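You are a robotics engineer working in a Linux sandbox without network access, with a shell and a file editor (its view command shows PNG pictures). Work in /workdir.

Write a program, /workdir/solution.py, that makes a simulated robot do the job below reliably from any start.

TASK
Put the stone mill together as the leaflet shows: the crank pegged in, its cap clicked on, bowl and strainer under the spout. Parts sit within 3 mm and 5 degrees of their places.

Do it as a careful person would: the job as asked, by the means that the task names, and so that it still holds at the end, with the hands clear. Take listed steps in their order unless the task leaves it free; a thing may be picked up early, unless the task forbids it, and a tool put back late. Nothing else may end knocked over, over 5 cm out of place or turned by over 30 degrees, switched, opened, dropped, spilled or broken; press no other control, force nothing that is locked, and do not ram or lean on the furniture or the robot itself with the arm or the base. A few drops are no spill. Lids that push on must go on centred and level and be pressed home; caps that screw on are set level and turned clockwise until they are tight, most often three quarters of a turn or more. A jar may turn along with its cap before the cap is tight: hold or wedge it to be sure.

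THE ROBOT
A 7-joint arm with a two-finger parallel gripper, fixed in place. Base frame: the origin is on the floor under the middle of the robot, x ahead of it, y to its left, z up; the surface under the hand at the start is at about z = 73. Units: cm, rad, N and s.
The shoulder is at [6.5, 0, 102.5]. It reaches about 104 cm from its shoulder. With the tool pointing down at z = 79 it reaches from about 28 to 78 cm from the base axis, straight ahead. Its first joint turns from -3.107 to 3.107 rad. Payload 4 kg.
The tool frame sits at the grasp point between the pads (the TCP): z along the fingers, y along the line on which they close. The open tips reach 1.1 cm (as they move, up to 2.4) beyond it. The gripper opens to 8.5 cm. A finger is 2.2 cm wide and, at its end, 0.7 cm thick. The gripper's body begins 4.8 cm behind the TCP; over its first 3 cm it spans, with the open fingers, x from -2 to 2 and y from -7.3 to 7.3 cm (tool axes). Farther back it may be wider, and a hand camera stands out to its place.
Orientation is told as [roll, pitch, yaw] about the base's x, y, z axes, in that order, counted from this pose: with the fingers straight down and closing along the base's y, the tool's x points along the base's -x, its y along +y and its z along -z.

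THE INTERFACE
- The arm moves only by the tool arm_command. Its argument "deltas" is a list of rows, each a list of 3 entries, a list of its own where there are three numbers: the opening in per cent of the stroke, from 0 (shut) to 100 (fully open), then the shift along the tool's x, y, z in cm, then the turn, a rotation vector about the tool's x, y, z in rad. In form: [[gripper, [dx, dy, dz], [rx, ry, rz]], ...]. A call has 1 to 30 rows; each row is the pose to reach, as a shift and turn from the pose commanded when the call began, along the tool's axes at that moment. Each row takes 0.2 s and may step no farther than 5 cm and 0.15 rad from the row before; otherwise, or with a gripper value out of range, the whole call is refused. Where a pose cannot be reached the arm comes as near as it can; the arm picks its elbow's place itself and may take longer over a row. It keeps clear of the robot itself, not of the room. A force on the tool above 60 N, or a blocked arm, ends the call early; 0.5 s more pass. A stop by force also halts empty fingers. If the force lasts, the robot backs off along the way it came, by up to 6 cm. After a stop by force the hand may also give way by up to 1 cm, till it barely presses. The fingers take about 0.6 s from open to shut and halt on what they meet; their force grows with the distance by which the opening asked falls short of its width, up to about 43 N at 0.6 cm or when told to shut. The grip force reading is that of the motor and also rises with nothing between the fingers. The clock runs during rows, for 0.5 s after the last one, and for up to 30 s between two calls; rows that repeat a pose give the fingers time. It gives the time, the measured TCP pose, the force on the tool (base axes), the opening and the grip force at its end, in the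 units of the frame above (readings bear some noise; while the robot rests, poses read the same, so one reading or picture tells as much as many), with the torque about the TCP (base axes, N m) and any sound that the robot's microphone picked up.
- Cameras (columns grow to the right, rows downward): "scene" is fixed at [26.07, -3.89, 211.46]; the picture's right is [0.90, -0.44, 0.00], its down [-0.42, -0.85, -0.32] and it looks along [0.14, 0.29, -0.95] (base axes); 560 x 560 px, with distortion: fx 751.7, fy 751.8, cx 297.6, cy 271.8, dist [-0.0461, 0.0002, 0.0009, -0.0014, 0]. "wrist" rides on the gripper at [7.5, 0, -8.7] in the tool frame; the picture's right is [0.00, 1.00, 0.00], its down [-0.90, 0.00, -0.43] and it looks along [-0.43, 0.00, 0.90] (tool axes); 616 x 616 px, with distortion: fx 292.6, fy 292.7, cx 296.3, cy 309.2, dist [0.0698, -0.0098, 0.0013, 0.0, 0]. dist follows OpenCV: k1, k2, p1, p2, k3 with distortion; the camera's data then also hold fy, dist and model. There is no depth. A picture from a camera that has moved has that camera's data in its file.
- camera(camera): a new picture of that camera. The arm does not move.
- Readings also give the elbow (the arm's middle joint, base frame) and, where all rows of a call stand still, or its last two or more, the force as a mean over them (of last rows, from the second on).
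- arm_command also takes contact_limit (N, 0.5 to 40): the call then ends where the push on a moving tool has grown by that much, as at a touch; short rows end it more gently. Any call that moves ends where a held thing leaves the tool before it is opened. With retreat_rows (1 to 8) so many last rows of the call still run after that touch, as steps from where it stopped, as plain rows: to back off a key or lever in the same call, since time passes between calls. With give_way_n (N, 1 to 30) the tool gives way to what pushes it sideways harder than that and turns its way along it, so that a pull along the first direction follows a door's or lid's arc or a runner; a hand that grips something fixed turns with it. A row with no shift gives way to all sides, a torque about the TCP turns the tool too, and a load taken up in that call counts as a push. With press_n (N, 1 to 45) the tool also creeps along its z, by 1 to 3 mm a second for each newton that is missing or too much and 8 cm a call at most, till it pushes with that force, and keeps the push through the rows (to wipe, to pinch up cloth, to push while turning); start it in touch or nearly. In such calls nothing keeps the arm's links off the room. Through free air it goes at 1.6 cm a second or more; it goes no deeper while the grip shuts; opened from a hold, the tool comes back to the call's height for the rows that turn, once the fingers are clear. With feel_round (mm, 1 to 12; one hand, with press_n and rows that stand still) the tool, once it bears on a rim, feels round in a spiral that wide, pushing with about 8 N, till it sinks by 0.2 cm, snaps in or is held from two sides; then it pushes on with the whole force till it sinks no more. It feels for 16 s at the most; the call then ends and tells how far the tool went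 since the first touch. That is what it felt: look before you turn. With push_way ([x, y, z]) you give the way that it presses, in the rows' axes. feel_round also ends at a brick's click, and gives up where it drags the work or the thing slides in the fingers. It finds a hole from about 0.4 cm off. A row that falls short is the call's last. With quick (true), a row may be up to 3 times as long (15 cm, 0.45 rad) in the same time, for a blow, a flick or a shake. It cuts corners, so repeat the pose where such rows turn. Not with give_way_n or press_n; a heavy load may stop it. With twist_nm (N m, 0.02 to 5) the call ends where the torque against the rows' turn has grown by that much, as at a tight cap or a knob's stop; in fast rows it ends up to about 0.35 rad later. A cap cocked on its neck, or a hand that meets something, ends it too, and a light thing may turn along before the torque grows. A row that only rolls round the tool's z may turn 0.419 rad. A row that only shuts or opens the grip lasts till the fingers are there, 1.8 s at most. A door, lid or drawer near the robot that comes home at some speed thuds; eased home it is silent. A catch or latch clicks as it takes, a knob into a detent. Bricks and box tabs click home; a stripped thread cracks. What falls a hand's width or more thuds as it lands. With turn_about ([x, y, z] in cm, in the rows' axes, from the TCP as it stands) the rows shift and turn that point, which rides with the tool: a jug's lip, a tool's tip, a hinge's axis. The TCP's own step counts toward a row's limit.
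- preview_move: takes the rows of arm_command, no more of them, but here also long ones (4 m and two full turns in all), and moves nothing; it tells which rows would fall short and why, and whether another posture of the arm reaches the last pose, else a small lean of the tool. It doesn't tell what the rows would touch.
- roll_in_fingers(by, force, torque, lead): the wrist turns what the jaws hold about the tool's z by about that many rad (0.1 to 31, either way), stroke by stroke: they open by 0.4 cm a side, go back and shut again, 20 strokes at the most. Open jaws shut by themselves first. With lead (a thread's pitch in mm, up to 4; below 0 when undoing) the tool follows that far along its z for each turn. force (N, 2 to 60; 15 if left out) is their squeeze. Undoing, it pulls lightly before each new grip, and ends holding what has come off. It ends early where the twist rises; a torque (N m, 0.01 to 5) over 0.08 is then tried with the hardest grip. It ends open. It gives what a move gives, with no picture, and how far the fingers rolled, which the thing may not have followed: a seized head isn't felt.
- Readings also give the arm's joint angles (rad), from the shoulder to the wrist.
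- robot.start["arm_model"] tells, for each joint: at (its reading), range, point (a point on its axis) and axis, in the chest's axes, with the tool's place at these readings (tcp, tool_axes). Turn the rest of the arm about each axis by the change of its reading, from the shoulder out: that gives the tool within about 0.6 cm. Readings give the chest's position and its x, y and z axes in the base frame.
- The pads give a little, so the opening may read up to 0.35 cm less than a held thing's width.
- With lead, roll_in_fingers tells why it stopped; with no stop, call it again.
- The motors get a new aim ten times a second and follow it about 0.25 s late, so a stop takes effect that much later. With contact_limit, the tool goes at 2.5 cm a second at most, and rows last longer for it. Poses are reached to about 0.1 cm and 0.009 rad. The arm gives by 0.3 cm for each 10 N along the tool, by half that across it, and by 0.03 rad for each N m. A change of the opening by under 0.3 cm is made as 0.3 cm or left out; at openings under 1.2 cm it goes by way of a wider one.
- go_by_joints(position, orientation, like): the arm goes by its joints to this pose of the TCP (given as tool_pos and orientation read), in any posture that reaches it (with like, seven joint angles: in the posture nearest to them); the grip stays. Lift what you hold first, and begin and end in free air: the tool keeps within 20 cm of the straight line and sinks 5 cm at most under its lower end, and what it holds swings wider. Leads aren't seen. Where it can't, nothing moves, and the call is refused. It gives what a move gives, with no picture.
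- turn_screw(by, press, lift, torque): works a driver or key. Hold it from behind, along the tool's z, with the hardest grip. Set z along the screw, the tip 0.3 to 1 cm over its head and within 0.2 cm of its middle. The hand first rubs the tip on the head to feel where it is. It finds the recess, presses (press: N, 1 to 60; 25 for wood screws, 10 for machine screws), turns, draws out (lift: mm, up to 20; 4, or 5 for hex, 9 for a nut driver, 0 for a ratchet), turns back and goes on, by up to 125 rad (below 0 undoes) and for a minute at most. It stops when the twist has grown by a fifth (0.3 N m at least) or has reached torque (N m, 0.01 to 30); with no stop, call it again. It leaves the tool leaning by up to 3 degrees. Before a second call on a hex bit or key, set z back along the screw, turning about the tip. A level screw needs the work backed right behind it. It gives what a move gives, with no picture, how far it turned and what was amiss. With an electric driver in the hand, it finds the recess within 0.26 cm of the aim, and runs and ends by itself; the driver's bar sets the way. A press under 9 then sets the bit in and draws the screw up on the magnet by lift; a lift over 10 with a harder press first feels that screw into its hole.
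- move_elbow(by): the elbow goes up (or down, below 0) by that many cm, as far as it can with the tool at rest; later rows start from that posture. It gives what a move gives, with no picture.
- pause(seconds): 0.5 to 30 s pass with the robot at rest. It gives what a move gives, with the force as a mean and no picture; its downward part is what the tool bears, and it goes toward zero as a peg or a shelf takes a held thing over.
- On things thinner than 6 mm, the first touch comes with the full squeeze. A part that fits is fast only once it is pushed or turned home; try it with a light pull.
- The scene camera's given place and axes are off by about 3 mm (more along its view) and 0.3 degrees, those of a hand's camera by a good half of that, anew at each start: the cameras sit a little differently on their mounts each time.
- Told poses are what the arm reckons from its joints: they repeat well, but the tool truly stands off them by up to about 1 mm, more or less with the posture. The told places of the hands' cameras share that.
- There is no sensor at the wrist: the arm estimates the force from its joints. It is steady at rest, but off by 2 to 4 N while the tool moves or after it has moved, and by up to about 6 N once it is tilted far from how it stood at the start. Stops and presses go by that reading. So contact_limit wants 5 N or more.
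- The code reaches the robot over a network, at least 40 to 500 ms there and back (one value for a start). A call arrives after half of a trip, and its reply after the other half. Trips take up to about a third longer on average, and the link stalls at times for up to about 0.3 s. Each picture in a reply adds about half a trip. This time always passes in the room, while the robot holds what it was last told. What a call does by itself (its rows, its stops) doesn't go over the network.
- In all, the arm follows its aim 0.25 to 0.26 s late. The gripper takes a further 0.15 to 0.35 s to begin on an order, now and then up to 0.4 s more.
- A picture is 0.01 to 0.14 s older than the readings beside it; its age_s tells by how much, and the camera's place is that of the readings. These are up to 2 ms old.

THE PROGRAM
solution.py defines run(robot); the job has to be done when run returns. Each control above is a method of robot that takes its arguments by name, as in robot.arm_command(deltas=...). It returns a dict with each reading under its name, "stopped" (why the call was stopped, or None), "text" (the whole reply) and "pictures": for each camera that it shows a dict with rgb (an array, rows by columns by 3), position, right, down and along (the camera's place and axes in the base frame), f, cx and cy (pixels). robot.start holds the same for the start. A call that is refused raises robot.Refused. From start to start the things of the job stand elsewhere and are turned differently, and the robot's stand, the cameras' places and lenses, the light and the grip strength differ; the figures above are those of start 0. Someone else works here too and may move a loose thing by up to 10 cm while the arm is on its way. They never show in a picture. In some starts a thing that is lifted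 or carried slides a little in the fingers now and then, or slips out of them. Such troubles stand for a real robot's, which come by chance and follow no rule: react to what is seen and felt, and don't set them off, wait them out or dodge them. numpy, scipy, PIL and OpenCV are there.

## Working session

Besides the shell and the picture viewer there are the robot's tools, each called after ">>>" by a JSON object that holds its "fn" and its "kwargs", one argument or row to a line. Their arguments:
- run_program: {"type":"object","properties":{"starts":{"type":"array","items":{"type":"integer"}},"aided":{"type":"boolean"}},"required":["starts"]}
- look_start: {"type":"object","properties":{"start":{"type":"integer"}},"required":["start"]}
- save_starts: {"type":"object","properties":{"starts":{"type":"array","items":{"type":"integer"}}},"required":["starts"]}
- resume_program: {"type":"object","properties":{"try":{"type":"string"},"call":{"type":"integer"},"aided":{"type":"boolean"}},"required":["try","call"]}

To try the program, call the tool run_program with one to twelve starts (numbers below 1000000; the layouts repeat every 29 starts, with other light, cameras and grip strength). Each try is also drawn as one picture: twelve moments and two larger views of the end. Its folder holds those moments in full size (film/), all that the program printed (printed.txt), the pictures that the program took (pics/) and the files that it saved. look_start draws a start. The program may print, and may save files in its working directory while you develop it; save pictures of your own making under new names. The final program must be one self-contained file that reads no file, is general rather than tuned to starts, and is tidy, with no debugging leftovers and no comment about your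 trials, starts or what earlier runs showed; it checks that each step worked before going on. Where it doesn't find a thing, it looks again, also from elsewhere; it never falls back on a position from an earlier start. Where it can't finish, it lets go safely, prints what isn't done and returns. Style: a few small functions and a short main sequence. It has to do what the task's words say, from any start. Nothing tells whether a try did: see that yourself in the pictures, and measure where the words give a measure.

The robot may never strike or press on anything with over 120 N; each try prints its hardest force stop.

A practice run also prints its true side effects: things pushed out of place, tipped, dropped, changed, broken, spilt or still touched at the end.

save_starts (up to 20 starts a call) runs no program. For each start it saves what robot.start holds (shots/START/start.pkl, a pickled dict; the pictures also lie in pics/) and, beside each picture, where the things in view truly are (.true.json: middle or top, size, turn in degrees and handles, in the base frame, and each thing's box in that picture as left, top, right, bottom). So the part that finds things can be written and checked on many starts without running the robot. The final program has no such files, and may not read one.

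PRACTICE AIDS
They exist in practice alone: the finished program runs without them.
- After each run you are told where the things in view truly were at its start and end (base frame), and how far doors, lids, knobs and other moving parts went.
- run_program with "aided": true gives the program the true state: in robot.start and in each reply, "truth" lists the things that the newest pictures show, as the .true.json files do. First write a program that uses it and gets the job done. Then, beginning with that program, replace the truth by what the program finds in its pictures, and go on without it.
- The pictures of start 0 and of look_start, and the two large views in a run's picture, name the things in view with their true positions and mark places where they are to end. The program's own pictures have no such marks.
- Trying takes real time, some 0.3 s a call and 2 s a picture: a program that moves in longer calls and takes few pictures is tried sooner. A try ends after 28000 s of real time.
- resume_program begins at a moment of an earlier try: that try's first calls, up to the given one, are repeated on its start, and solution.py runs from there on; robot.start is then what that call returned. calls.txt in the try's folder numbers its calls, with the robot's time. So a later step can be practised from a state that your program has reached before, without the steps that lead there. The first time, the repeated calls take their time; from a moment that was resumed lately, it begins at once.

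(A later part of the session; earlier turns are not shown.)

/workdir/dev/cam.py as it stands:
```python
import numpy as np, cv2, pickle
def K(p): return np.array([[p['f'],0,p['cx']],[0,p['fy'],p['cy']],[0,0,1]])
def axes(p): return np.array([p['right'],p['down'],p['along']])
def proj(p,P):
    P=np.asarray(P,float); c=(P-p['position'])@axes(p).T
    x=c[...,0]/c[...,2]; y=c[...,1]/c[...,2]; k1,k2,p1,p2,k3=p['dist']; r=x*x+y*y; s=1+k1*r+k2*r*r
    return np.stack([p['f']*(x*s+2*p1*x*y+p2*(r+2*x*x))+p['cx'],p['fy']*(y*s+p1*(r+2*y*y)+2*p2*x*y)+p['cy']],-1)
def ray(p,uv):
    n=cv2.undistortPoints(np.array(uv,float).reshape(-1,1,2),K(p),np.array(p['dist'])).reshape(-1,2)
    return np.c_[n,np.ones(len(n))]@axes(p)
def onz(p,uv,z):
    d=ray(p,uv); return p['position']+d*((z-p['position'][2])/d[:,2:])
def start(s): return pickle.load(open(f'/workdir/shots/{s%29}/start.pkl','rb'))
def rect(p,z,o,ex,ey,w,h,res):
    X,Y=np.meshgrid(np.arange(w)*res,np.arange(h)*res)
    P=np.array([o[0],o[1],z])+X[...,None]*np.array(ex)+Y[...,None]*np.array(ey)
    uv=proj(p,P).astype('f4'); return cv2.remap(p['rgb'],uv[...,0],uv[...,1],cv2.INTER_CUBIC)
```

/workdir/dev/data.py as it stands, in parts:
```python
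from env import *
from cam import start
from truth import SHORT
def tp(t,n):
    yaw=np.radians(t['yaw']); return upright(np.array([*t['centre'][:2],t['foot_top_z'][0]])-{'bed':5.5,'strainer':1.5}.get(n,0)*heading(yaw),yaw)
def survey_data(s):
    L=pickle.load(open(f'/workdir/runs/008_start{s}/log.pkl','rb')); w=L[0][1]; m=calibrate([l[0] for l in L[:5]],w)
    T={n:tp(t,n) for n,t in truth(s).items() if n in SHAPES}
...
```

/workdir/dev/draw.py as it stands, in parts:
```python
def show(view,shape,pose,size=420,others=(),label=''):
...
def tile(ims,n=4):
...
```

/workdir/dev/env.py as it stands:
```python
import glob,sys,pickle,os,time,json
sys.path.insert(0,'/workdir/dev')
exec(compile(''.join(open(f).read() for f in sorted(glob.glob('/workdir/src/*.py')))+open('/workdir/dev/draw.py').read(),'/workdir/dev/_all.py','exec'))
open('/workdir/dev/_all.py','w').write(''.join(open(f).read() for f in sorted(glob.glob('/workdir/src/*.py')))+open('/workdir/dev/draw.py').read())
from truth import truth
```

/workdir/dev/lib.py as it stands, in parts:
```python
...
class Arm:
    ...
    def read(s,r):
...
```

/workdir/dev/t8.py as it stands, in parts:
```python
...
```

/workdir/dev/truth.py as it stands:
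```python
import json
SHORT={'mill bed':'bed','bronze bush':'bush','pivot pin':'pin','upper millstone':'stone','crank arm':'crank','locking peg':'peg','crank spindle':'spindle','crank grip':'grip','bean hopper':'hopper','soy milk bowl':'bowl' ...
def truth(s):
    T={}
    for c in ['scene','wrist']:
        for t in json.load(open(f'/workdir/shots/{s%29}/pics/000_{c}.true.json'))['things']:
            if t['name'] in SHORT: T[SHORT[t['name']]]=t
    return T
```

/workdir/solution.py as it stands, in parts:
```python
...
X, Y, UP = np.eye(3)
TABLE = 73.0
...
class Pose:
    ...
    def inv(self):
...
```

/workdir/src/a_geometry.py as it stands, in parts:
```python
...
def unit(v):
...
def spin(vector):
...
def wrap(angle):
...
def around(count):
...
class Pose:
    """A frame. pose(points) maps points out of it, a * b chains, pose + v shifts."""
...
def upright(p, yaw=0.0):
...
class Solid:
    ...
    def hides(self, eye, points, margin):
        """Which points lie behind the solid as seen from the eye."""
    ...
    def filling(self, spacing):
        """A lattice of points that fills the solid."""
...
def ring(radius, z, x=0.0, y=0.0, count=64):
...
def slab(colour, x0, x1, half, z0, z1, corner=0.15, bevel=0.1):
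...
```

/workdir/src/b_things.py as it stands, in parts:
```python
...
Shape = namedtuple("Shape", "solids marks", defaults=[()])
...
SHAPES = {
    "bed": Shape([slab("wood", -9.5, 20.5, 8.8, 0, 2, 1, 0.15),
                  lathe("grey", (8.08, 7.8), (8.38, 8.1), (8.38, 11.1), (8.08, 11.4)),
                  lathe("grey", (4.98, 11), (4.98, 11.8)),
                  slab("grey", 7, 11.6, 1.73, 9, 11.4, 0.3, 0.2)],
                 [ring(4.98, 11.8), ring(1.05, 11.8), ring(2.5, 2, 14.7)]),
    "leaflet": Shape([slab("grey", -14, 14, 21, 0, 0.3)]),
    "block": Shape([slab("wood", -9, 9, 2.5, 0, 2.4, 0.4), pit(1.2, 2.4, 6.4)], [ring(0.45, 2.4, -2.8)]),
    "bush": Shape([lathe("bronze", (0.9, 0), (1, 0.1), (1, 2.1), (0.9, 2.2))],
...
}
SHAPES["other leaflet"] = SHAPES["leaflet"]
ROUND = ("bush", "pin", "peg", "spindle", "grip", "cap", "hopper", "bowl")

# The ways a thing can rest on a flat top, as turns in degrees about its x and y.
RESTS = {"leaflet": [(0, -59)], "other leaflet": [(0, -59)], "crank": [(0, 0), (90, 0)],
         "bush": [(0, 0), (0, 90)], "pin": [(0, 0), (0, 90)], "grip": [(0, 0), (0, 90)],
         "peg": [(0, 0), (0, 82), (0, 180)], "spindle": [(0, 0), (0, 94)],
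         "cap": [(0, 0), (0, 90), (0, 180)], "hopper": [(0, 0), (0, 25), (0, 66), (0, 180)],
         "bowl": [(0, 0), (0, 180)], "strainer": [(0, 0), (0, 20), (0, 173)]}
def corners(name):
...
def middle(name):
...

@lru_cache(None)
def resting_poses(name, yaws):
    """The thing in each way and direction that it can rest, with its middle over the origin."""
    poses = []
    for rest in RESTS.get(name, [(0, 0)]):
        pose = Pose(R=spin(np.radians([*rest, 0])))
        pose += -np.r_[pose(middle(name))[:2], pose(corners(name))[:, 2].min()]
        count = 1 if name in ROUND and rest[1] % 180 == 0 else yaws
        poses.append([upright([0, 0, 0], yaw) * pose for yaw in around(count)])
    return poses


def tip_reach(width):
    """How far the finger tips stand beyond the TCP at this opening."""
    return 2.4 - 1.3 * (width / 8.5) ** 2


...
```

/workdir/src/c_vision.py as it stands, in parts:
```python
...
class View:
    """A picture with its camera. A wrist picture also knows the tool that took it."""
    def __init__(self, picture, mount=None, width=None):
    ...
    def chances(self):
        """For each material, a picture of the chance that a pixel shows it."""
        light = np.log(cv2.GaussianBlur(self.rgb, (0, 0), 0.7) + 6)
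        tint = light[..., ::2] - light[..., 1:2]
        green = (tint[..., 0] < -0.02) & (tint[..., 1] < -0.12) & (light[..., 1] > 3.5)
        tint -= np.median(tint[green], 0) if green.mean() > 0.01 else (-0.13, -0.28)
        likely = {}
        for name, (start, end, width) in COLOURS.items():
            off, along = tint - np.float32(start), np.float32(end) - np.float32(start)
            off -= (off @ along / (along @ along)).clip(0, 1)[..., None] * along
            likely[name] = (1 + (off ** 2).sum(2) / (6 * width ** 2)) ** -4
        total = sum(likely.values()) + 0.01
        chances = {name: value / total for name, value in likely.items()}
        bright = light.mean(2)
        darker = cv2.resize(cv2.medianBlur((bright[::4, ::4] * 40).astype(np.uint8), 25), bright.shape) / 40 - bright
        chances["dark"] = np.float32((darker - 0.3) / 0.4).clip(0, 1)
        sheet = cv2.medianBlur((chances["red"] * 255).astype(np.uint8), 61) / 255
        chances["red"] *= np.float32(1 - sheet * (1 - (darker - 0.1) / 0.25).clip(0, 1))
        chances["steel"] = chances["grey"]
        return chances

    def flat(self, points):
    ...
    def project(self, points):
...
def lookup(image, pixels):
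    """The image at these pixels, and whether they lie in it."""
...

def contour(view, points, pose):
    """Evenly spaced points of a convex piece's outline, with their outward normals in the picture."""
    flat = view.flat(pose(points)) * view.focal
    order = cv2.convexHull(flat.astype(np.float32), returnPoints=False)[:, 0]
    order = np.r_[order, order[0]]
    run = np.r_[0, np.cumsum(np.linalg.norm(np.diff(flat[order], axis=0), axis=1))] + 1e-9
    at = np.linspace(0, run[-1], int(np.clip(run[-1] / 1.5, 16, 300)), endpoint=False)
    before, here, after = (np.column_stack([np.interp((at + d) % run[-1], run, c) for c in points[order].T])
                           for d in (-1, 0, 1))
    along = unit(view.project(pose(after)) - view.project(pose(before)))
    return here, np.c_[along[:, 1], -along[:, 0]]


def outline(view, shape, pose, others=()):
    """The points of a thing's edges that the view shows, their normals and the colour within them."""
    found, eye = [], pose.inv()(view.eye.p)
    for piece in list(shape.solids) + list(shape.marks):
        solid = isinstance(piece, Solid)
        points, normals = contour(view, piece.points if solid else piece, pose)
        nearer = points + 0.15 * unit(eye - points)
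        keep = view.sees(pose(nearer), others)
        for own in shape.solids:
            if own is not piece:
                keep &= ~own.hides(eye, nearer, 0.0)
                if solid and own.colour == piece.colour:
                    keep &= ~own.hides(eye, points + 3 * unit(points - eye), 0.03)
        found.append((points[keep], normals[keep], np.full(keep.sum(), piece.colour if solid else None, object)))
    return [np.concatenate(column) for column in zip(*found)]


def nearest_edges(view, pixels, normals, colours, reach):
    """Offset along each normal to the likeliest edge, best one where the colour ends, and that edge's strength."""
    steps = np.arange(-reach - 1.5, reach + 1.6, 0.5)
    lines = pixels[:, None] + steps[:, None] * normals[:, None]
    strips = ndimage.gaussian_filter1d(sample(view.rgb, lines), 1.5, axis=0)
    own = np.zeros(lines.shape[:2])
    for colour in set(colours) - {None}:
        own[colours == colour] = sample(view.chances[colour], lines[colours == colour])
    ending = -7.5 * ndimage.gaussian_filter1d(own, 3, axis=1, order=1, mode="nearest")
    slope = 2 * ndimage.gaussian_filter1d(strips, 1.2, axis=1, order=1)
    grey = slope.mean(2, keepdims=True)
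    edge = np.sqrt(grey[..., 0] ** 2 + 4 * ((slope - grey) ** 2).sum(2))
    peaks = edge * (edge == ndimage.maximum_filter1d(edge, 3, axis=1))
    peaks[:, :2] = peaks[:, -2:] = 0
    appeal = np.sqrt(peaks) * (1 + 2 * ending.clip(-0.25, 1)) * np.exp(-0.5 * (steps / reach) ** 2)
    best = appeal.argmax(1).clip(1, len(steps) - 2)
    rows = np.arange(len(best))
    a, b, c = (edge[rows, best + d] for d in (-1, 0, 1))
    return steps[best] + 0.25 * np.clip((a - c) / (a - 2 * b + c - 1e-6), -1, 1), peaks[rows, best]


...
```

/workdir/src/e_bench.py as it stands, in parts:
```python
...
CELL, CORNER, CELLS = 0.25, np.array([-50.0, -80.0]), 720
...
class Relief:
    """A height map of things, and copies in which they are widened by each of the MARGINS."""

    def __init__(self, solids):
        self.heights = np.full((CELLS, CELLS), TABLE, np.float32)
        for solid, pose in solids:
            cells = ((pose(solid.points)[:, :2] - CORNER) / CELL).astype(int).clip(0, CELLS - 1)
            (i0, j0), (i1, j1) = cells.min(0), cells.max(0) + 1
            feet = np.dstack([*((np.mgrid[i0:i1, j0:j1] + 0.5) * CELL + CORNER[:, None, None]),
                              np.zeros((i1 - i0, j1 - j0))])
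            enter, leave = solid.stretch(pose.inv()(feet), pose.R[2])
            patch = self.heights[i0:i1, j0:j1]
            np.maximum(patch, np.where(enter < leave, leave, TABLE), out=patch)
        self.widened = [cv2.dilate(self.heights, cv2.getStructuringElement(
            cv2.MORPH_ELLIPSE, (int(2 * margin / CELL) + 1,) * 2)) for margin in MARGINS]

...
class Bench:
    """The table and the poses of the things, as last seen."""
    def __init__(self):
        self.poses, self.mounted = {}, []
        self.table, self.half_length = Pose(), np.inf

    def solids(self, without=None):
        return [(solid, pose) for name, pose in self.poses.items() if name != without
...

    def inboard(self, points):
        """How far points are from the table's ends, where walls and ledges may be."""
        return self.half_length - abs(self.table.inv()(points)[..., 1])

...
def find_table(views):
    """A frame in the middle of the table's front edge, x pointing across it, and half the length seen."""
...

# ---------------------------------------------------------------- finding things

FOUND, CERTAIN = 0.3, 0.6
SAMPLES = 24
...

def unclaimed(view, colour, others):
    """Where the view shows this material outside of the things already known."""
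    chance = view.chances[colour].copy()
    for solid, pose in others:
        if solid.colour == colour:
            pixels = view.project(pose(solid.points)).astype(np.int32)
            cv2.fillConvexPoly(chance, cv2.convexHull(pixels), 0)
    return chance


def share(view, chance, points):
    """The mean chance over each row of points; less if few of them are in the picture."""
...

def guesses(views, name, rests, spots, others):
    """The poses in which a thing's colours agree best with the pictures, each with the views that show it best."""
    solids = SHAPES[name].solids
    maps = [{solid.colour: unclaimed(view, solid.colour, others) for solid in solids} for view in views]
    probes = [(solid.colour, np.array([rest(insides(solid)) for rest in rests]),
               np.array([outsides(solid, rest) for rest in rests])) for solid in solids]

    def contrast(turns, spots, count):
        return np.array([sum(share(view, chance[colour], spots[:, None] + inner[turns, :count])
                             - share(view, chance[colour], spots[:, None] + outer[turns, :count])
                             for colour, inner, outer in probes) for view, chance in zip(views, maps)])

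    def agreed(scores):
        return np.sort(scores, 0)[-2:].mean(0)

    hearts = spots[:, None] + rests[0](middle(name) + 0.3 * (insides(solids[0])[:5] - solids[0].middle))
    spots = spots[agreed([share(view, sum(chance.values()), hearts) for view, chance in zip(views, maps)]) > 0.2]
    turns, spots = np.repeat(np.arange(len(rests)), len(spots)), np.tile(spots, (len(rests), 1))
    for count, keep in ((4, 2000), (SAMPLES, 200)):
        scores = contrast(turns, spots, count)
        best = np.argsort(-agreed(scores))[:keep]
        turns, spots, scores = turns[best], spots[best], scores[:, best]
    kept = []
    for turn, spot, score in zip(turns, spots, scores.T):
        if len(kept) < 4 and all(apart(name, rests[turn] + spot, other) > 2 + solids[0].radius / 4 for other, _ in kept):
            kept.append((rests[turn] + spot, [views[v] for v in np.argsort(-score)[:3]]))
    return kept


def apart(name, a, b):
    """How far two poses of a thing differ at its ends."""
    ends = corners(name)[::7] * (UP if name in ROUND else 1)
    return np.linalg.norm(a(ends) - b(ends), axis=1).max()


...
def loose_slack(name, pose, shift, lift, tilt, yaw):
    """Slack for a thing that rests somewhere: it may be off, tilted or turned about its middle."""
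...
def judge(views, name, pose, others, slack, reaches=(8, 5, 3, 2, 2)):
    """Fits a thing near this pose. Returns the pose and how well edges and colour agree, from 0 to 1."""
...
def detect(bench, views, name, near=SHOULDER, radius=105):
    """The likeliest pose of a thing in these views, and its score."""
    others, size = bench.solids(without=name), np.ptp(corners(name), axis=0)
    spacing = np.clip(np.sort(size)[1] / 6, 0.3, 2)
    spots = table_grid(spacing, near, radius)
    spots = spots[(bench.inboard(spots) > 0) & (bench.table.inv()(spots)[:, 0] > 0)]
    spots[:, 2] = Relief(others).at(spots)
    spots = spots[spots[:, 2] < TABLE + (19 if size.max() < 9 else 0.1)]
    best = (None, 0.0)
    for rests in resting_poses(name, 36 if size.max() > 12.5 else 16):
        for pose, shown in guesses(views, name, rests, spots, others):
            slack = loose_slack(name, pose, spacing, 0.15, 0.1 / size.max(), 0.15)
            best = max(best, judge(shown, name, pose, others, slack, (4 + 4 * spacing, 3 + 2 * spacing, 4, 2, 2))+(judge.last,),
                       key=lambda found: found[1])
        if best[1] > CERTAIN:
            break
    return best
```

View /workdir/pics/a.png

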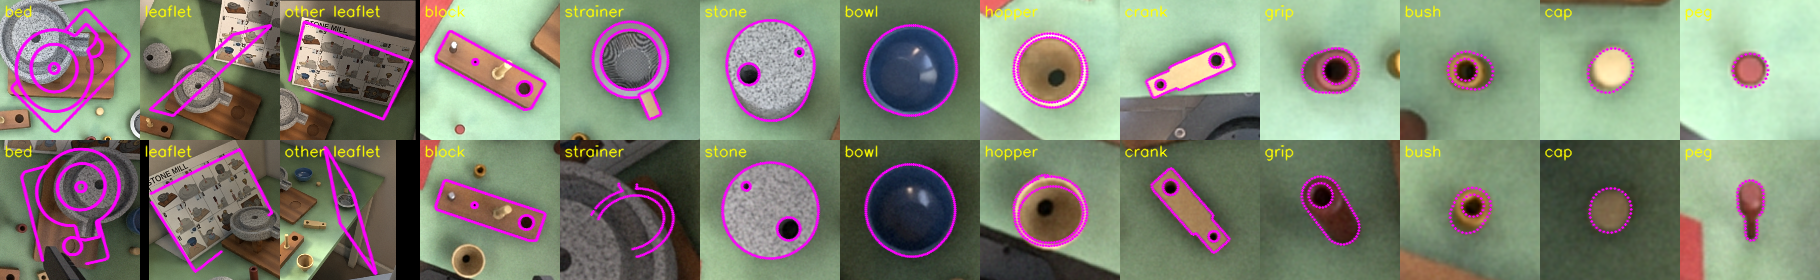

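```bash
cd /workdir && python3 - <<'E'
p='src/c_vision.py'; s=open(p).read()
i=s.index('def contour('); j=s.index('def outline(')
s=s[:i]+'''def contour(points, flat):
    """Evenly spaced points round the outline of convex points that project to flat, and its outward normals."""
    order = cv2.convexHull(flat.astype(np.float32), returnPoints=False)[:, 0]
    order = np.r_[order, order[0]]
    run = np.r_[0, np.cumsum(np.linalg.norm(np.diff(flat[order], axis=0), axis=1))] + 1e-9
    at = np.linspace(0, run[-1], int(np.clip(run[-1] / 1.5, 16, 300)), endpoint=False)
    before, here, after = (np.column_stack([np.interp((at + d) % run[-1], run, c) for c in np.c_[points, flat][order].T])
                           for d in (-1, 0, 1))
    along = unit((after - before)[:, 3:])
    return here[:, :3], np.c_[along[:, 1], -along[:, 0]]


'''+s[j:]
s=s.replace('''        points, normals = contour(view, piece.points if solid else piece, pose)
''','''        points = piece.points if solid else piece
        points, normals = contour(points, view.flat(pose(points)) * view.focal)
''')
open(p,'w').write(s)

p='src/b_things.py'; s=open(p).read()
i=s.index('@lru_cache(None)\ndef resting_poses'); j=s.index('def tip_reach')
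s=s[:i]+'''@lru_cache(None)
def resting_poses(name):
    """The thing in each way that it can rest on z = 0, with its middle over the origin."""
    poses = [Pose(R=spin(np.radians([*rest, 0]))) for rest in RESTS.get(name, [(0, 0)])]
    return [pose + -np.r_[pose(middle(name))[:2], pose(corners(name))[:, 2].min()] for pose in poses]


def directions(name, rest, count):
    """The turns about the vertical that make a difference to a thing that rests so."""
    return around(1 if name in ROUND and abs(rest.R[2, 2]) > 0.999 else count)


'''+s[j:]
open(p,'w').write(s)

p='src/e_bench.py'; s=open(p).read()
i=s.index('@lru_cache(None)\ndef insides'); j=s.index('def unclaimed')
s=s[:i]+'''def spread(points, count):
    """So many of the points, each as far as can be from those before it."""
    chosen = [points[KDTree(points).query(points.mean(0))[1]]]
    while len(chosen) < count:
        chosen.append(points[KDTree(chosen).query(points)[0].argmax()])
    return np.array(chosen)


@lru_cache(None)
def insides(solid):
    """Points all through a solid, clear of its surface."""
    shrink = max(0.7, 1 - 2 / solid.radius)
    return solid.middle + shrink * (spread(solid.filling(solid.radius / 7), 2 * SAMPLES) - solid.middle)


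@lru_cache(None)
def probes(name, rest):
    """For each colour of a resting thing: points that show it from above, and points just beside those."""
    solids, found = SHAPES[name].solids, []
    sky = rest.inv()(UP * 1e4)
    for colour in dict.fromkeys(solid.colour for solid in solids):
        inner, outer = [], []
        for solid in (s for s in solids if s.colour == colour):
            rim, normals = contour(solid.points, rest(solid.points)[:, :2] * 20)
            outer.append(rim + normals @ rest.R[:2] * (0.5 + 0.05 * solid.radius))
            inner.append(insides(solid))
        inner, outer = np.vstack(inner), np.vstack(outer)
        for solid in solids:
            if solid.colour == colour:
                outer = outer[~solid.hides(sky, outer - 30 * rest.R[2], 0.3)]
            else:
                inner = inner[~solid.hides(sky, inner, 0.0)]
        if len(inner):
            found.append((colour, rest(spread(inner, SAMPLES)), rest(spread(outer, SAMPLES))))
    return found


'''+s[j:]
i=s.index('def guesses('); j=s.index('def apart')
s=s[:i]+'''def guesses(views, name, rest, spots, others):
    """The poses in which a thing's colours agree best with the pictures, each with the views that show it best."""
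    size = np.ptp(corners(name), axis=0).max()
    turns = [upright([0, 0, 0], yaw) for yaw in directions(name, rest, 36 if size > 12.5 else 16)]
    maps = [{colour: unclaimed(view, colour, others) for colour, _, _ in probes(name, rest)} for view in views]
    turned = [(colour, np.array([turn(inner) for turn in turns]), np.array([turn(outer) for turn in turns]))
              for colour, inner, outer in probes(name, rest)]

    def contrast(which, spots, count):
        return np.array([sum(share(view, chance[colour], spots[:, None] + inner[which, :count])
                             - share(view, chance[colour], spots[:, None] + outer[which, :count])
                             for colour, inner, outer in turned) for view, chance in zip(views, maps)])

    def agreed(scores):
        return np.sort(scores, 0)[-2:].mean(0)

    hearts = spots[:, None] + rest(middle(name)) + ring(size / 12, 0, count=5)
    spots = spots[agreed([share(view, sum(chance.values()), hearts) for view, chance in zip(views, maps)]) > 0.2]
    which, spots = np.repeat(np.arange(len(turns)), len(spots)), np.tile(spots, (len(turns), 1))
    for count, keep in ((6, 3000), (SAMPLES, 200)):
        scores = contrast(which, spots, count)
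        best = np.argsort(-agreed(scores))[:keep]
        which, spots, scores = which[best], spots[best], scores[:, best]
    kept = []
    for index, spot, score in zip(which, spots, scores.T):
        pose = turns[index] * rest + spot
        if len(kept) < 4 and all(apart(name, pose, other) > 1 + size / 8 for other, _ in kept):
            kept.append((pose, [views[v] for v in np.argsort(-score)[:3]]))
    return kept


'''+s[j:]
s=s.replace("for rests in resting_poses(name, 36 if size.max() > 12.5 else 16):","for rest in resting_poses(name):").replace("guesses(views, name, rests, spots","guesses(views, name, rest, spots")
open(p,'w').write(s)
E
python3 dev/t8.py 29 34
```

```text
29 table (19.52 27.05 73.00 yaw 45.5 tilt 0.0) 59.7
  bed       0.80 3.3s [[0.8 1. ]] [-0.03  0.03 -0.07] 0 tilt 0
  leaflet   0.17 1.4s [[0.24 0.69]] (76.01 46.15 84.95 yaw 52.3 tilt 59.0)
  other lea 0.03 1.1s [[0.06 0.55]] (60.82 -13.12 84.95 yaw -71.7 tilt 59.0)
  block     0.91 2.2s [[0.91 1.  ]] [-0.   -0.07 -0.01] 1 tilt 0
  strainer  0.94 1.8s [[0.94 1.  ]] [ 0.01  0.01 -0.1 ] 0 tilt 0
  stone     0.92 1.5s [[0.92 1.  ]] [-0.14 -0.02 -0.  ] 1 tilt 0
  bowl      0.79 0.6s [[0.79 1.  ]] [ 0.01 -0.01 -0.06] 0 tilt 0
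  hopper    0.99 1.0s [[0.99 1.  ]] [-0.07 -0.17 -0.01] 0 tilt 0
  crank     0.93 1.7s [[0.93 1.  ]] [-0.01 -0.14 -0.02] 0 tilt 0
  grip      0.80 1.2s [[0.8 1. ]] [-0.01 -0.1   0.01] 0 tilt 0
  bush      0.94 1.3s [[0.94 1.  ]] [-0.   -0.06 -0.02] 0 tilt 0
  cap       0.84 1.2s [[0.84 1.  ]] [-0.03 -0.03 -0.04] 0 tilt 0
  peg       1.00 1.5s [[1. 1.]] [-0.07 -0.05  0.01] 0 tilt 0
34 table (25.51 21.12 73.00 yaw 44.5 tilt 0.0) 61.0
  bed       0.29 3.3s [[0.29 0.99]] [-1.07 -0.86 -0.01] 1 tilt 0
  leaflet   0.28 1.4s [[0.44 0.64]] (74.94 52.93 85.01 yaw 42.2 tilt 59.0)
  other lea 0.07 0.9s [[0.19 0.35]] (43.25 5.36 84.95 yaw -120.1 tilt 59.0)
  block     0.97 2.1s [[0.97 1.  ]] [0.05 0.17 0.04] 0 tilt 0
  strainer  0.20 4.9s [[0.25 0.82]] [33.97 30.    0.03] 128 tilt 0
  stone     0.94 1.5s [[0.94 1.  ]] [ 0.12  0.06 -0.  ] 0 tilt 0
  bowl      0.90 0.5s [[0.9 1. ]] [ 0.04  0.01 -0.01] 0 tilt 0
  hopper    0.86 1.1s [[0.99 0.87]] [0.09 0.07 0.04] 0 tilt 0
  crank     0.83 1.9s [[0.83 1.  ]] [0.16 0.09 0.02] 0 tilt 0
  grip      0.89 1.3s [[0.89 1.  ]] [0.15 0.16 0.04] 0 tilt 0
  bush      0.83 1.4s [[0.83 1.  ]] [0.16 0.15 0.01] 0 tilt 0
  cap       0.78 1.2s [[0.78 1.  ]] [ 0.03 -0.03 -0.01] 0 tilt 0
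  peg       1.00 1.4s [[1. 1.]] [0.14 0.17 0.01] 0 tilt 0
```

View /workdir/pics/a.png

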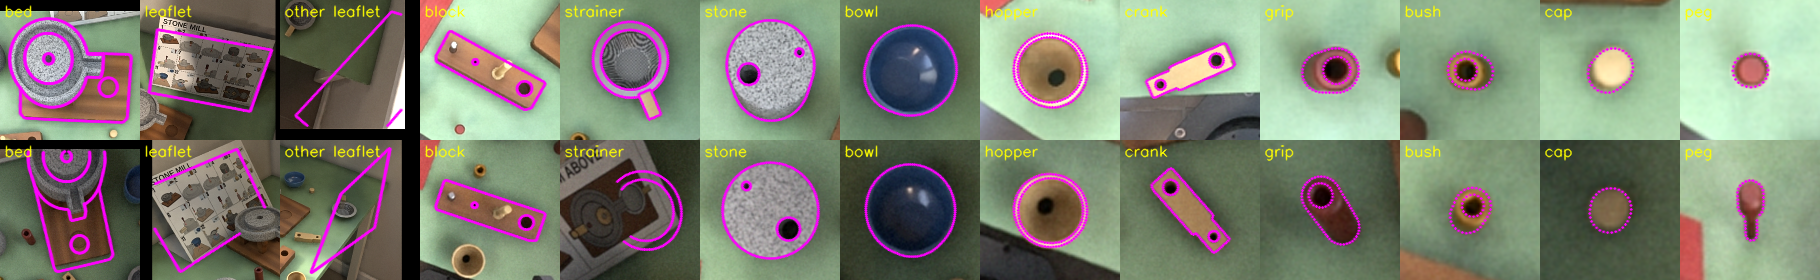

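```bash
cd /workdir && cat > dev/m2.py <<'E'
from data import *
PAL={'table':(0,120,0),'grey':(200,200,200),'blue':(255,80,0),'pale':(0,255,255),'wood':(0,80,160),'bronze':(255,0,255),'red':(0,0,255)}
def classes(v): return sum(v.chances[k][...,None]*np.array(c) for k,c in PAL.items()).clip(0,255).astype('u1')
if __name__=='__main__':
    ims=[]
    for s in (29,34):
        V,T=survey_data(s); S=View(start(s)['pictures']['scene'])
        for v in (V[3],V[4],S): ims+=[cv2.resize(v.rgb[:,:,::-1].astype('u1'),(320,320),interpolation=cv2.INTER_AREA),cv2.resize(classes(v),(320,320),interpolation=cv2.INTER_AREA)]
    cv2.imwrite('pics/a.png',tile(ims,6))
    print(truth(14)['leaflet'])
E
python3 dev/m2.py; grep -h -i leaflet -r runs/*/calls.txt | head -3; ls runs/008_start29; grep -l leaflet shots/*/pics/*.true.json | wc -l
```

```text
{'name': 'mill leaflet', 'centre': [77.0, 43.8, 86.3], 'size': [42.0, 19.3, 26.5], 'yaw': -38.0, 'tilt': 0, 'foot_top_z': [73.0, 99.5], 'box': [288, 302, 631, 645]}
calls.txt
film
film.png
log.pkl
pics
printed.txt
solution.py
2
```

View /workdir/pics/a.png

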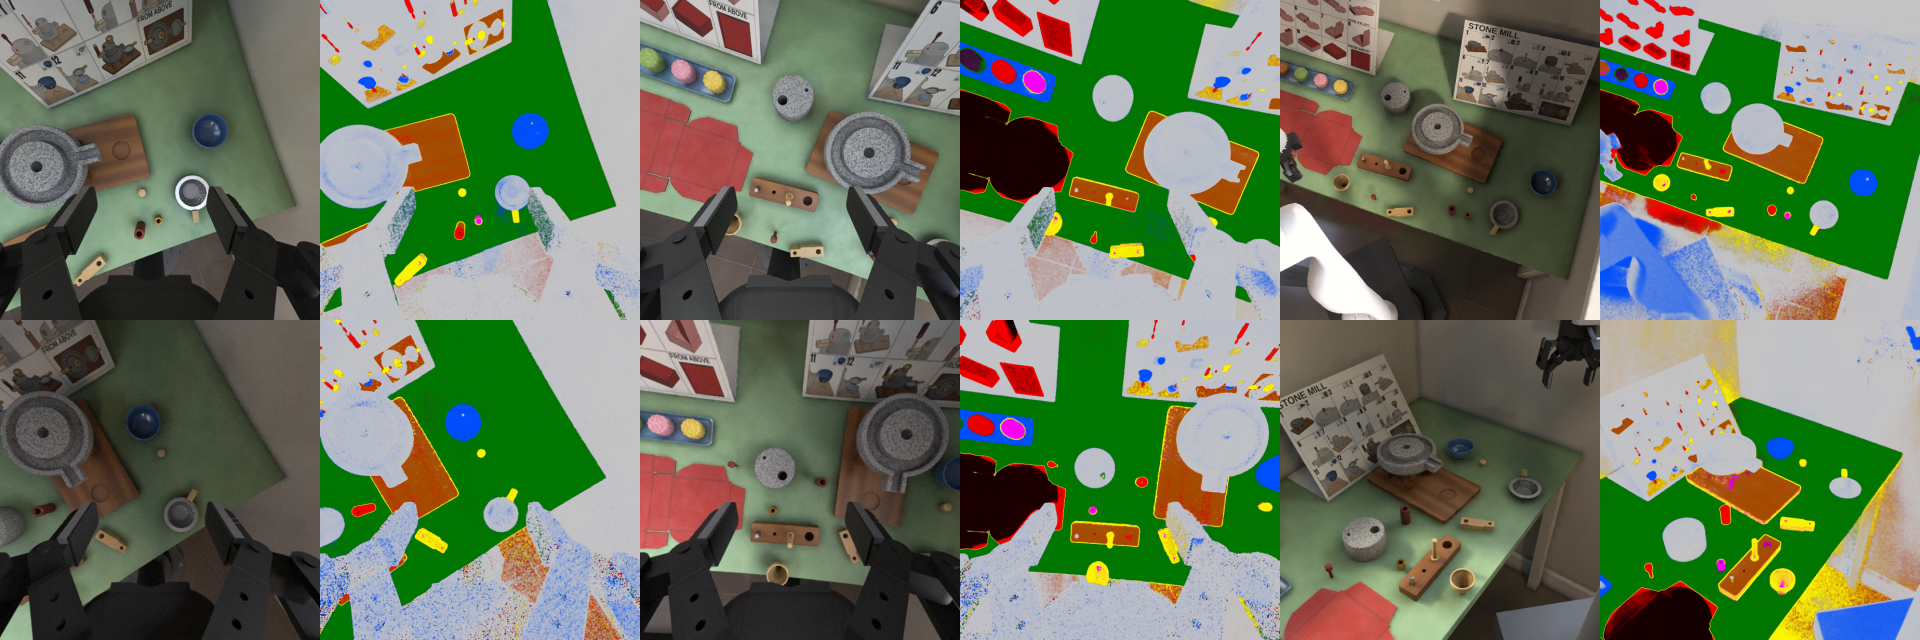

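```bash
cd /workdir && python3 - <<'E'
p='src/b_things.py'; s=open(p).read()
s=s.replace('''    "leaflet": Shape([slab("grey", -14, 14, 21, 0, 0.3)]),\n''','').replace('''SHAPES["other leaflet"] = SHAPES["leaflet"]\n''','')
s=s.replace('''"leaflet": [(0, -59)], "other leaflet": [(0, -59)], "crank"''','"crank"')
open(p,'w').write(s)
p='src/c_vision.py'; s=open(p).read()
s=s.replace('''    peaks = edge * (edge ==''','''    if reach > 8:
        edge = 10 * ending.clip(0)
    peaks = edge * (edge ==''')
s=s.replace('''        sheet = cv2.medianBlur((chances["red"] * 255).astype(np.uint8), 61) / 255
        chances["red"] *= np.float32(1 - sheet * (1 - (darker - 0.1) / 0.25).clip(0, 1))
''','''        wide = cv2.medianBlur((chances["red"] * 255).astype(np.uint8), 61) / 255
        chances["card"] = chances["red"] * np.float32(wide * (1.4 - 4 * darker).clip(0, 1))
        chances["red"] -= chances["card"]
''')
open(p,'w').write(s)
p='src/e_bench.py'; s=open(p).read()
s=s.replace('''    def __init__(self, solids):
        self.heights = np.full((CELLS, CELLS), TABLE, np.float32)
''','''    def __init__(self, ground, solids):
        self.heights = ground.copy()
''')
s=s.replace('''        self.table, self.half_length = Pose(), np.inf
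''','''        self.table, self.half_length = Pose(), np.inf
        self.ground = np.full((CELLS, CELLS), TABLE, np.float32)
''')
s=s.replace('''    def inboard(self''','''    def relief(self, without=None):
        return Relief(self.ground, self.solids(without))

    def inboard(self''')
s=s.replace("Relief(others).at(spots)","bench.relief(without=name).at(spots)")
s=s.replace('''# ---------------------------------------------------------------- finding things
''','''def map_clutter(bench, views):
    """A height map of whatever else hides the table. It is taken to rise steeply from its near side."""
    cells = np.mgrid[0:160, -200:200].transpose(1, 2, 0) / 2
    points = bench.table(np.dstack([cells, np.zeros(cells.shape[:2])]))
    free = hidden = False
    for view in views:
        known = np.zeros(view.rgb.shape[:2], np.uint8)
        for solid, pose in bench.solids() + view.blinds:
            cv2.fillConvexPoly(known, cv2.convexHull(view.project(pose(solid.points)).astype(np.int32)), 1)
        pixels, known = view.project(points), cv2.dilate(known, np.ones((9, 9)))
        flat, shown = lookup(view.chances["table"] + view.chances["card"] + view.chances["red"], pixels)
        free |= shown & (flat > 0.7)
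        hidden |= shown & (lookup(known, pixels)[0] == 0)
    hidden = ndimage.binary_opening(hidden & ~ndimage.binary_opening(free, iterations=2), iterations=3)
    heights = np.zeros(hidden.shape, np.float32)
    for row in range(1, len(heights)):
        heights[row] = hidden[row] * (ndimage.maximum_filter1d(heights[row - 1], 3) + 1).clip(2, 28)
    cells = np.mgrid[0:CELLS, 0:CELLS].transpose(1, 2, 0) * CELL + CORNER
    index = (bench.table.inv()(np.dstack([cells, np.zeros((CELLS, CELLS))]))[..., :2] * 2 + [0, 200]).T
    return TABLE + ndimage.map_coordinates(heights, index, order=0).T


# ---------------------------------------------------------------- finding things
''')
s=s.replace("(4 + 4 * spacing, 3 + 2 * spacing, 4, 2, 2)","(4 + 6 * spacing, 3 + 3 * spacing, 4, 2, 2)")
open(p,'w').write(s)
E
cat > dev/t8.py <<'E'
from data import *
ims=[]; maps=[]
names=os.environ.get('N','bed,block,strainer,stone,bowl,hopper,crank,grip,bush,cap,peg').split(',')
for s in map(int,sys.argv[1:]):
    V,T=survey_data(s); V=V[:5]; b=Bench(); t0=time.time()
    b.table,b.half_length=find_table(V[:3]); out=[]
    for n in names:
        r=detect(b,V,n); p,sc=r[:2]
        if p is not None:
            b.poses[n]=p; v=min(V,key=lambda v:np.linalg.norm(v.project(p.p)-[300,220])); ims.append(show(v,SHAPES[n],p,140,b.solids(n),n))
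        else: ims.append(np.zeros((140,140,3),'u1'))
        e=np.linalg.norm(p.p-T[n].p) if n in T and p else -1; a=round(np.degrees(wrap(p.yaw-T[n].yaw)))*(n not in ROUND) if n in T and p else 0
        out.append('%s %.2f'%(n,sc)+(' ERR %.2f %d tilt %.0f'%(e,a,np.degrees(p.tilt)) if e>.3 or abs(a)>3 else ''))
    for n,x,z in (('pin',-7,.4),('spindle',1.4,.6)):
        p=b.poses['block']*Pose([x,0,z]); p,sc=judge(V,n,p,b.solids(),loose_slack(n,p,.1,.05,.01,0)); b.poses[n]=p; out.append('%s %.2f %s'%(n,sc,np.round(judge.last,2)))
    b.ground=map_clutter(b,V)
    print(s,'%.0fs'%(time.time()-t0),', '.join(out))
    h=b.relief().heights; im=cv2.applyColorMap(((h-73)*9).clip(0,255).astype('u1'),cv2.COLORMAP_TURBO)[::-1,::-1][60:560,100:600]; maps.append(cv2.resize(im,(308,308),interpolation=cv2.INTER_AREA))
cv2.imwrite('pics/a%s.png'%sys.argv[1],np.vstack([tile(ims,len(names)),tile(maps,5)]))
E
export OMP_NUM_THREADS=1 OPENBLAS_NUM_THREADS=1; python3 dev/t8.py 29 30 31 32 33 & python3 dev/t8.py 34 35 36 37 38; wait
```

```text
29 19s bed 0.80, block 0.91, strainer 0.94, stone 0.92, bowl 0.79, hopper 0.99, crank 0.93, grip 0.80, bush 0.93, cap 0.84, peg 1.00, pin 0.33 [0.61 0.55], spindle 0.87 [0.87 1.  ]
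30 17s bed 0.78, block 0.86, strainer 0.94, stone 0.94, bowl 0.96, hopper 0.76 ERR 1.22 0 tilt 0, crank 0.96, grip 0.88, bush 0.91, cap 0.78, peg 1.00, pin 0.50 [0.86 0.58], spindle 0.93 [0.93 1.  ]
31 18s bed 0.83, block 0.94, strainer 0.91, stone 0.95, bowl 0.90, hopper 0.89, crank 0.89, grip 0.92, bush 0.82, cap 0.82, peg 1.00, pin 0.44 [0.83 0.53], spindle 0.98 [0.98 1.  ]
32 17s bed 0.86, block 0.96, strainer 0.92, stone 0.95, bowl 0.96, hopper 0.82, crank 0.98, grip 0.88, bush 0.93, cap 0.92, peg 1.00, pin 0.69 [0.91 0.75], spindle 0.96 [0.96 1.  ]
33 17s bed 0.84, block 0.98, strainer 0.93, stone 0.92, bowl 0.87, hopper 0.84, crank 0.97, grip 0.86, bush 0.88, cap 0.94, peg 1.00, pin 0.41 [0.8  0.52], spindle 0.96 [0.96 1.  ]
34 18s bed 0.77, block 0.96, strainer 0.92, stone 0.94, bowl 0.94, hopper 0.86, crank 0.84, grip 0.89, bush 0.83, cap 0.78, peg 1.00, pin 0.57 [0.82 0.7 ], spindle 0.83 [0.83 1.  ]
35 17s bed 0.79, block 0.98, strainer 0.97, stone 0.95, bowl 0.97, hopper 0.99, crank 0.86, grip 0.91, bush 0.97, cap 0.89, peg 1.00, pin 0.35 [0.69 0.52], spindle 0.98 [0.98 1.  ]
36 18s bed 0.77, block 0.89, strainer 0.93, stone 0.90, bowl 0.90, hopper 0.91, crank 0.87, grip 0.78, bush 0.64, cap 0.90, peg 0.96, pin 0.55 [0.86 0.64], spindle 0.94 [0.94 1.  ]
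37 20s bed 0.87, block 1.00, strainer 0.93, stone 0.89, bowl 0.95, hopper 0.99, crank 0.77 ERR 0.14 -174 tilt 0, grip 0.85, bush 0.89, cap 0.81, peg 1.00, pin 0.38 [0.77 0.49], spindle 0.99 [0.99 1.  ]
38 16s bed 0.81, block 0.88, strainer 0.94, stone 0.95, bowl 0.97, hopper 0.92, crank 0.83, grip 0.85, bush 0.92, cap 0.93, peg 1.00, pin 0.49 [0.88 0.56], spindle 0.94 [0.94 1.  ]
```

View /workdir/pics/a34.png

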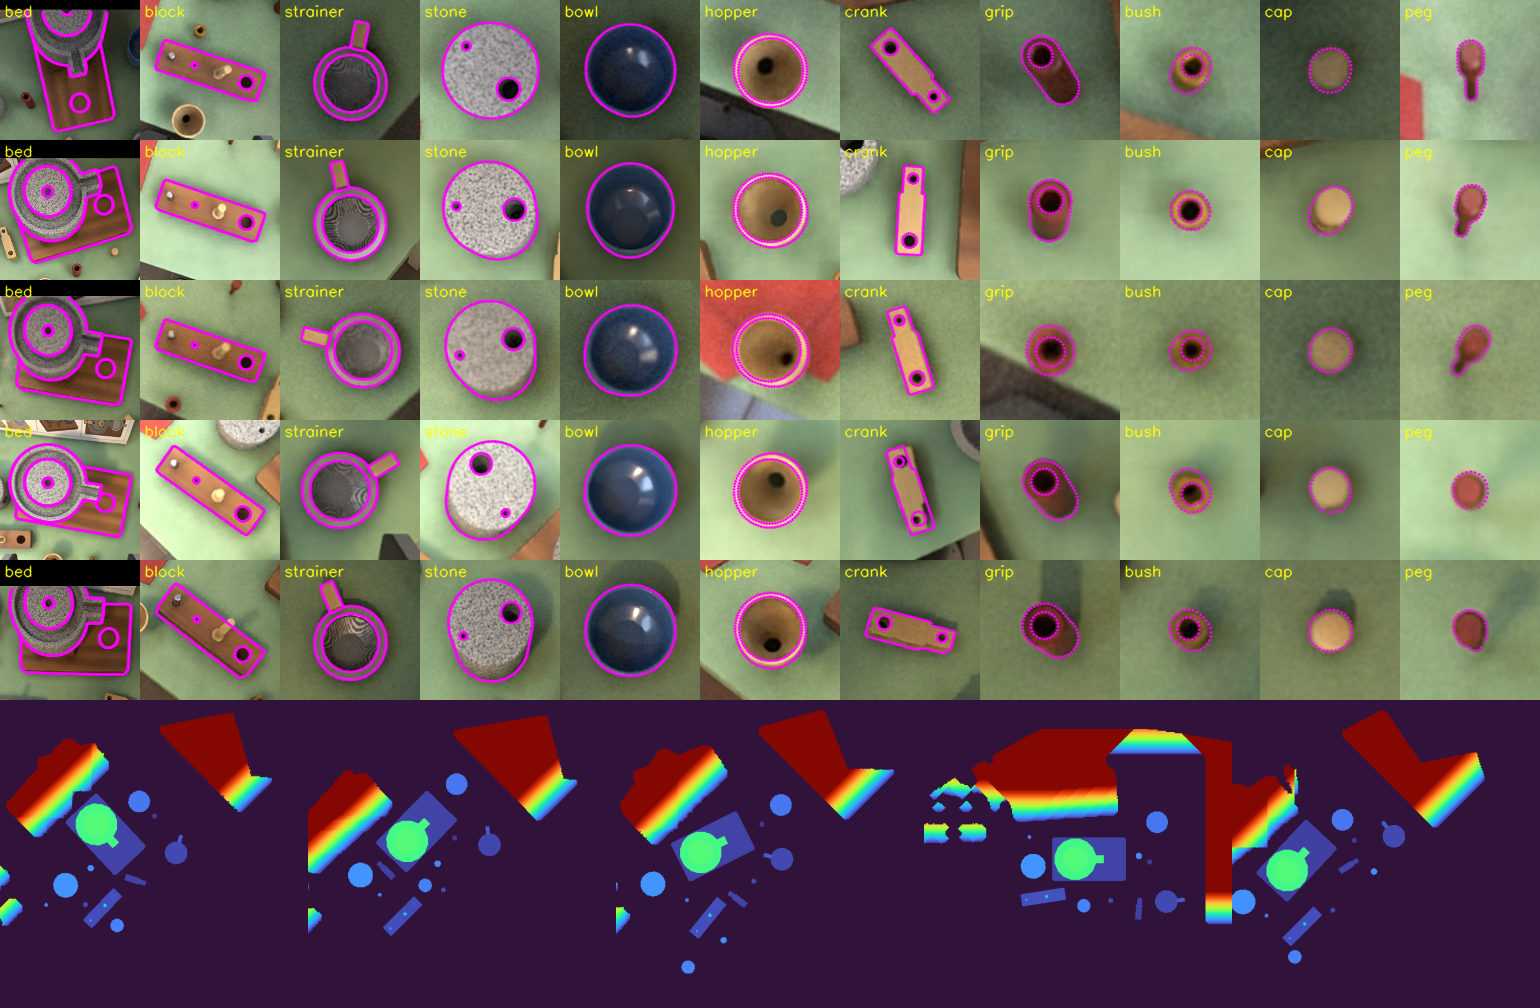

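```bash
cd /workdir && python3 - <<'E'
p='src/c_vision.py'; s=open(p).read()
i=s.index("        wide = cv2.medianBlur"); j=s.index('        chances["steel"]')
s=s[:i]+'''        patches = ndimage.label(chances["red"] > 0.5)[0]
        chances["card"] = np.float32((patches > 0) & (np.bincount(patches.ravel())[patches] > 10000))
        if chances["card"].any():
            duller = np.average(light[..., 0], weights=chances["card"]) - light[..., 0]
            chances["red"] *= 1 - chances["card"] * (1.6 - 4 * duller).clip(0, 1)
'''+s[j:]
open(p,'w').write(s)
p='src/e_bench.py'; s=open(p).read()
s=s.replace(''' + view.chances["card"] + view.chances["red"]''',''' + view.chances["card"]''')
open(p,'w').write(s)
E
cat > dev/t9.py <<'E'
from data import *
V,T=survey_data(30); V=V[:5]; b=Bench(); b.table,b.half_length=find_table(V[:3])
for n in ('bed','block'): b.poses[n]=detect(b,V,n)[0]
n='hopper'; r=detect(b,V,n); print(r,T[n],truth(30)['hopper'])
cv2.imwrite('pics/a.png',tile([show(v,SHAPES[n],p,200,b.solids(n),n) for p in (r[0],T[n]) for v in V],5))
E
python3 dev/t9.py
```

```text
((14.36 53.18 73.00 yaw -0.2 tilt 0.3), 0.7616339834260025, (0.7867803837953091, 0.9680388569831848)) (13.80 53.60 72.00 yaw 120.0 tilt 0.0) {'name': 'bean hopper', 'centre': [13.8, 53.6, 75.5], 'size': [5.4, 5.4, 4.6], 'yaw': 120.0, 'tilt': 25, 'foot_top_z': [72.0, 79.0]}
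```

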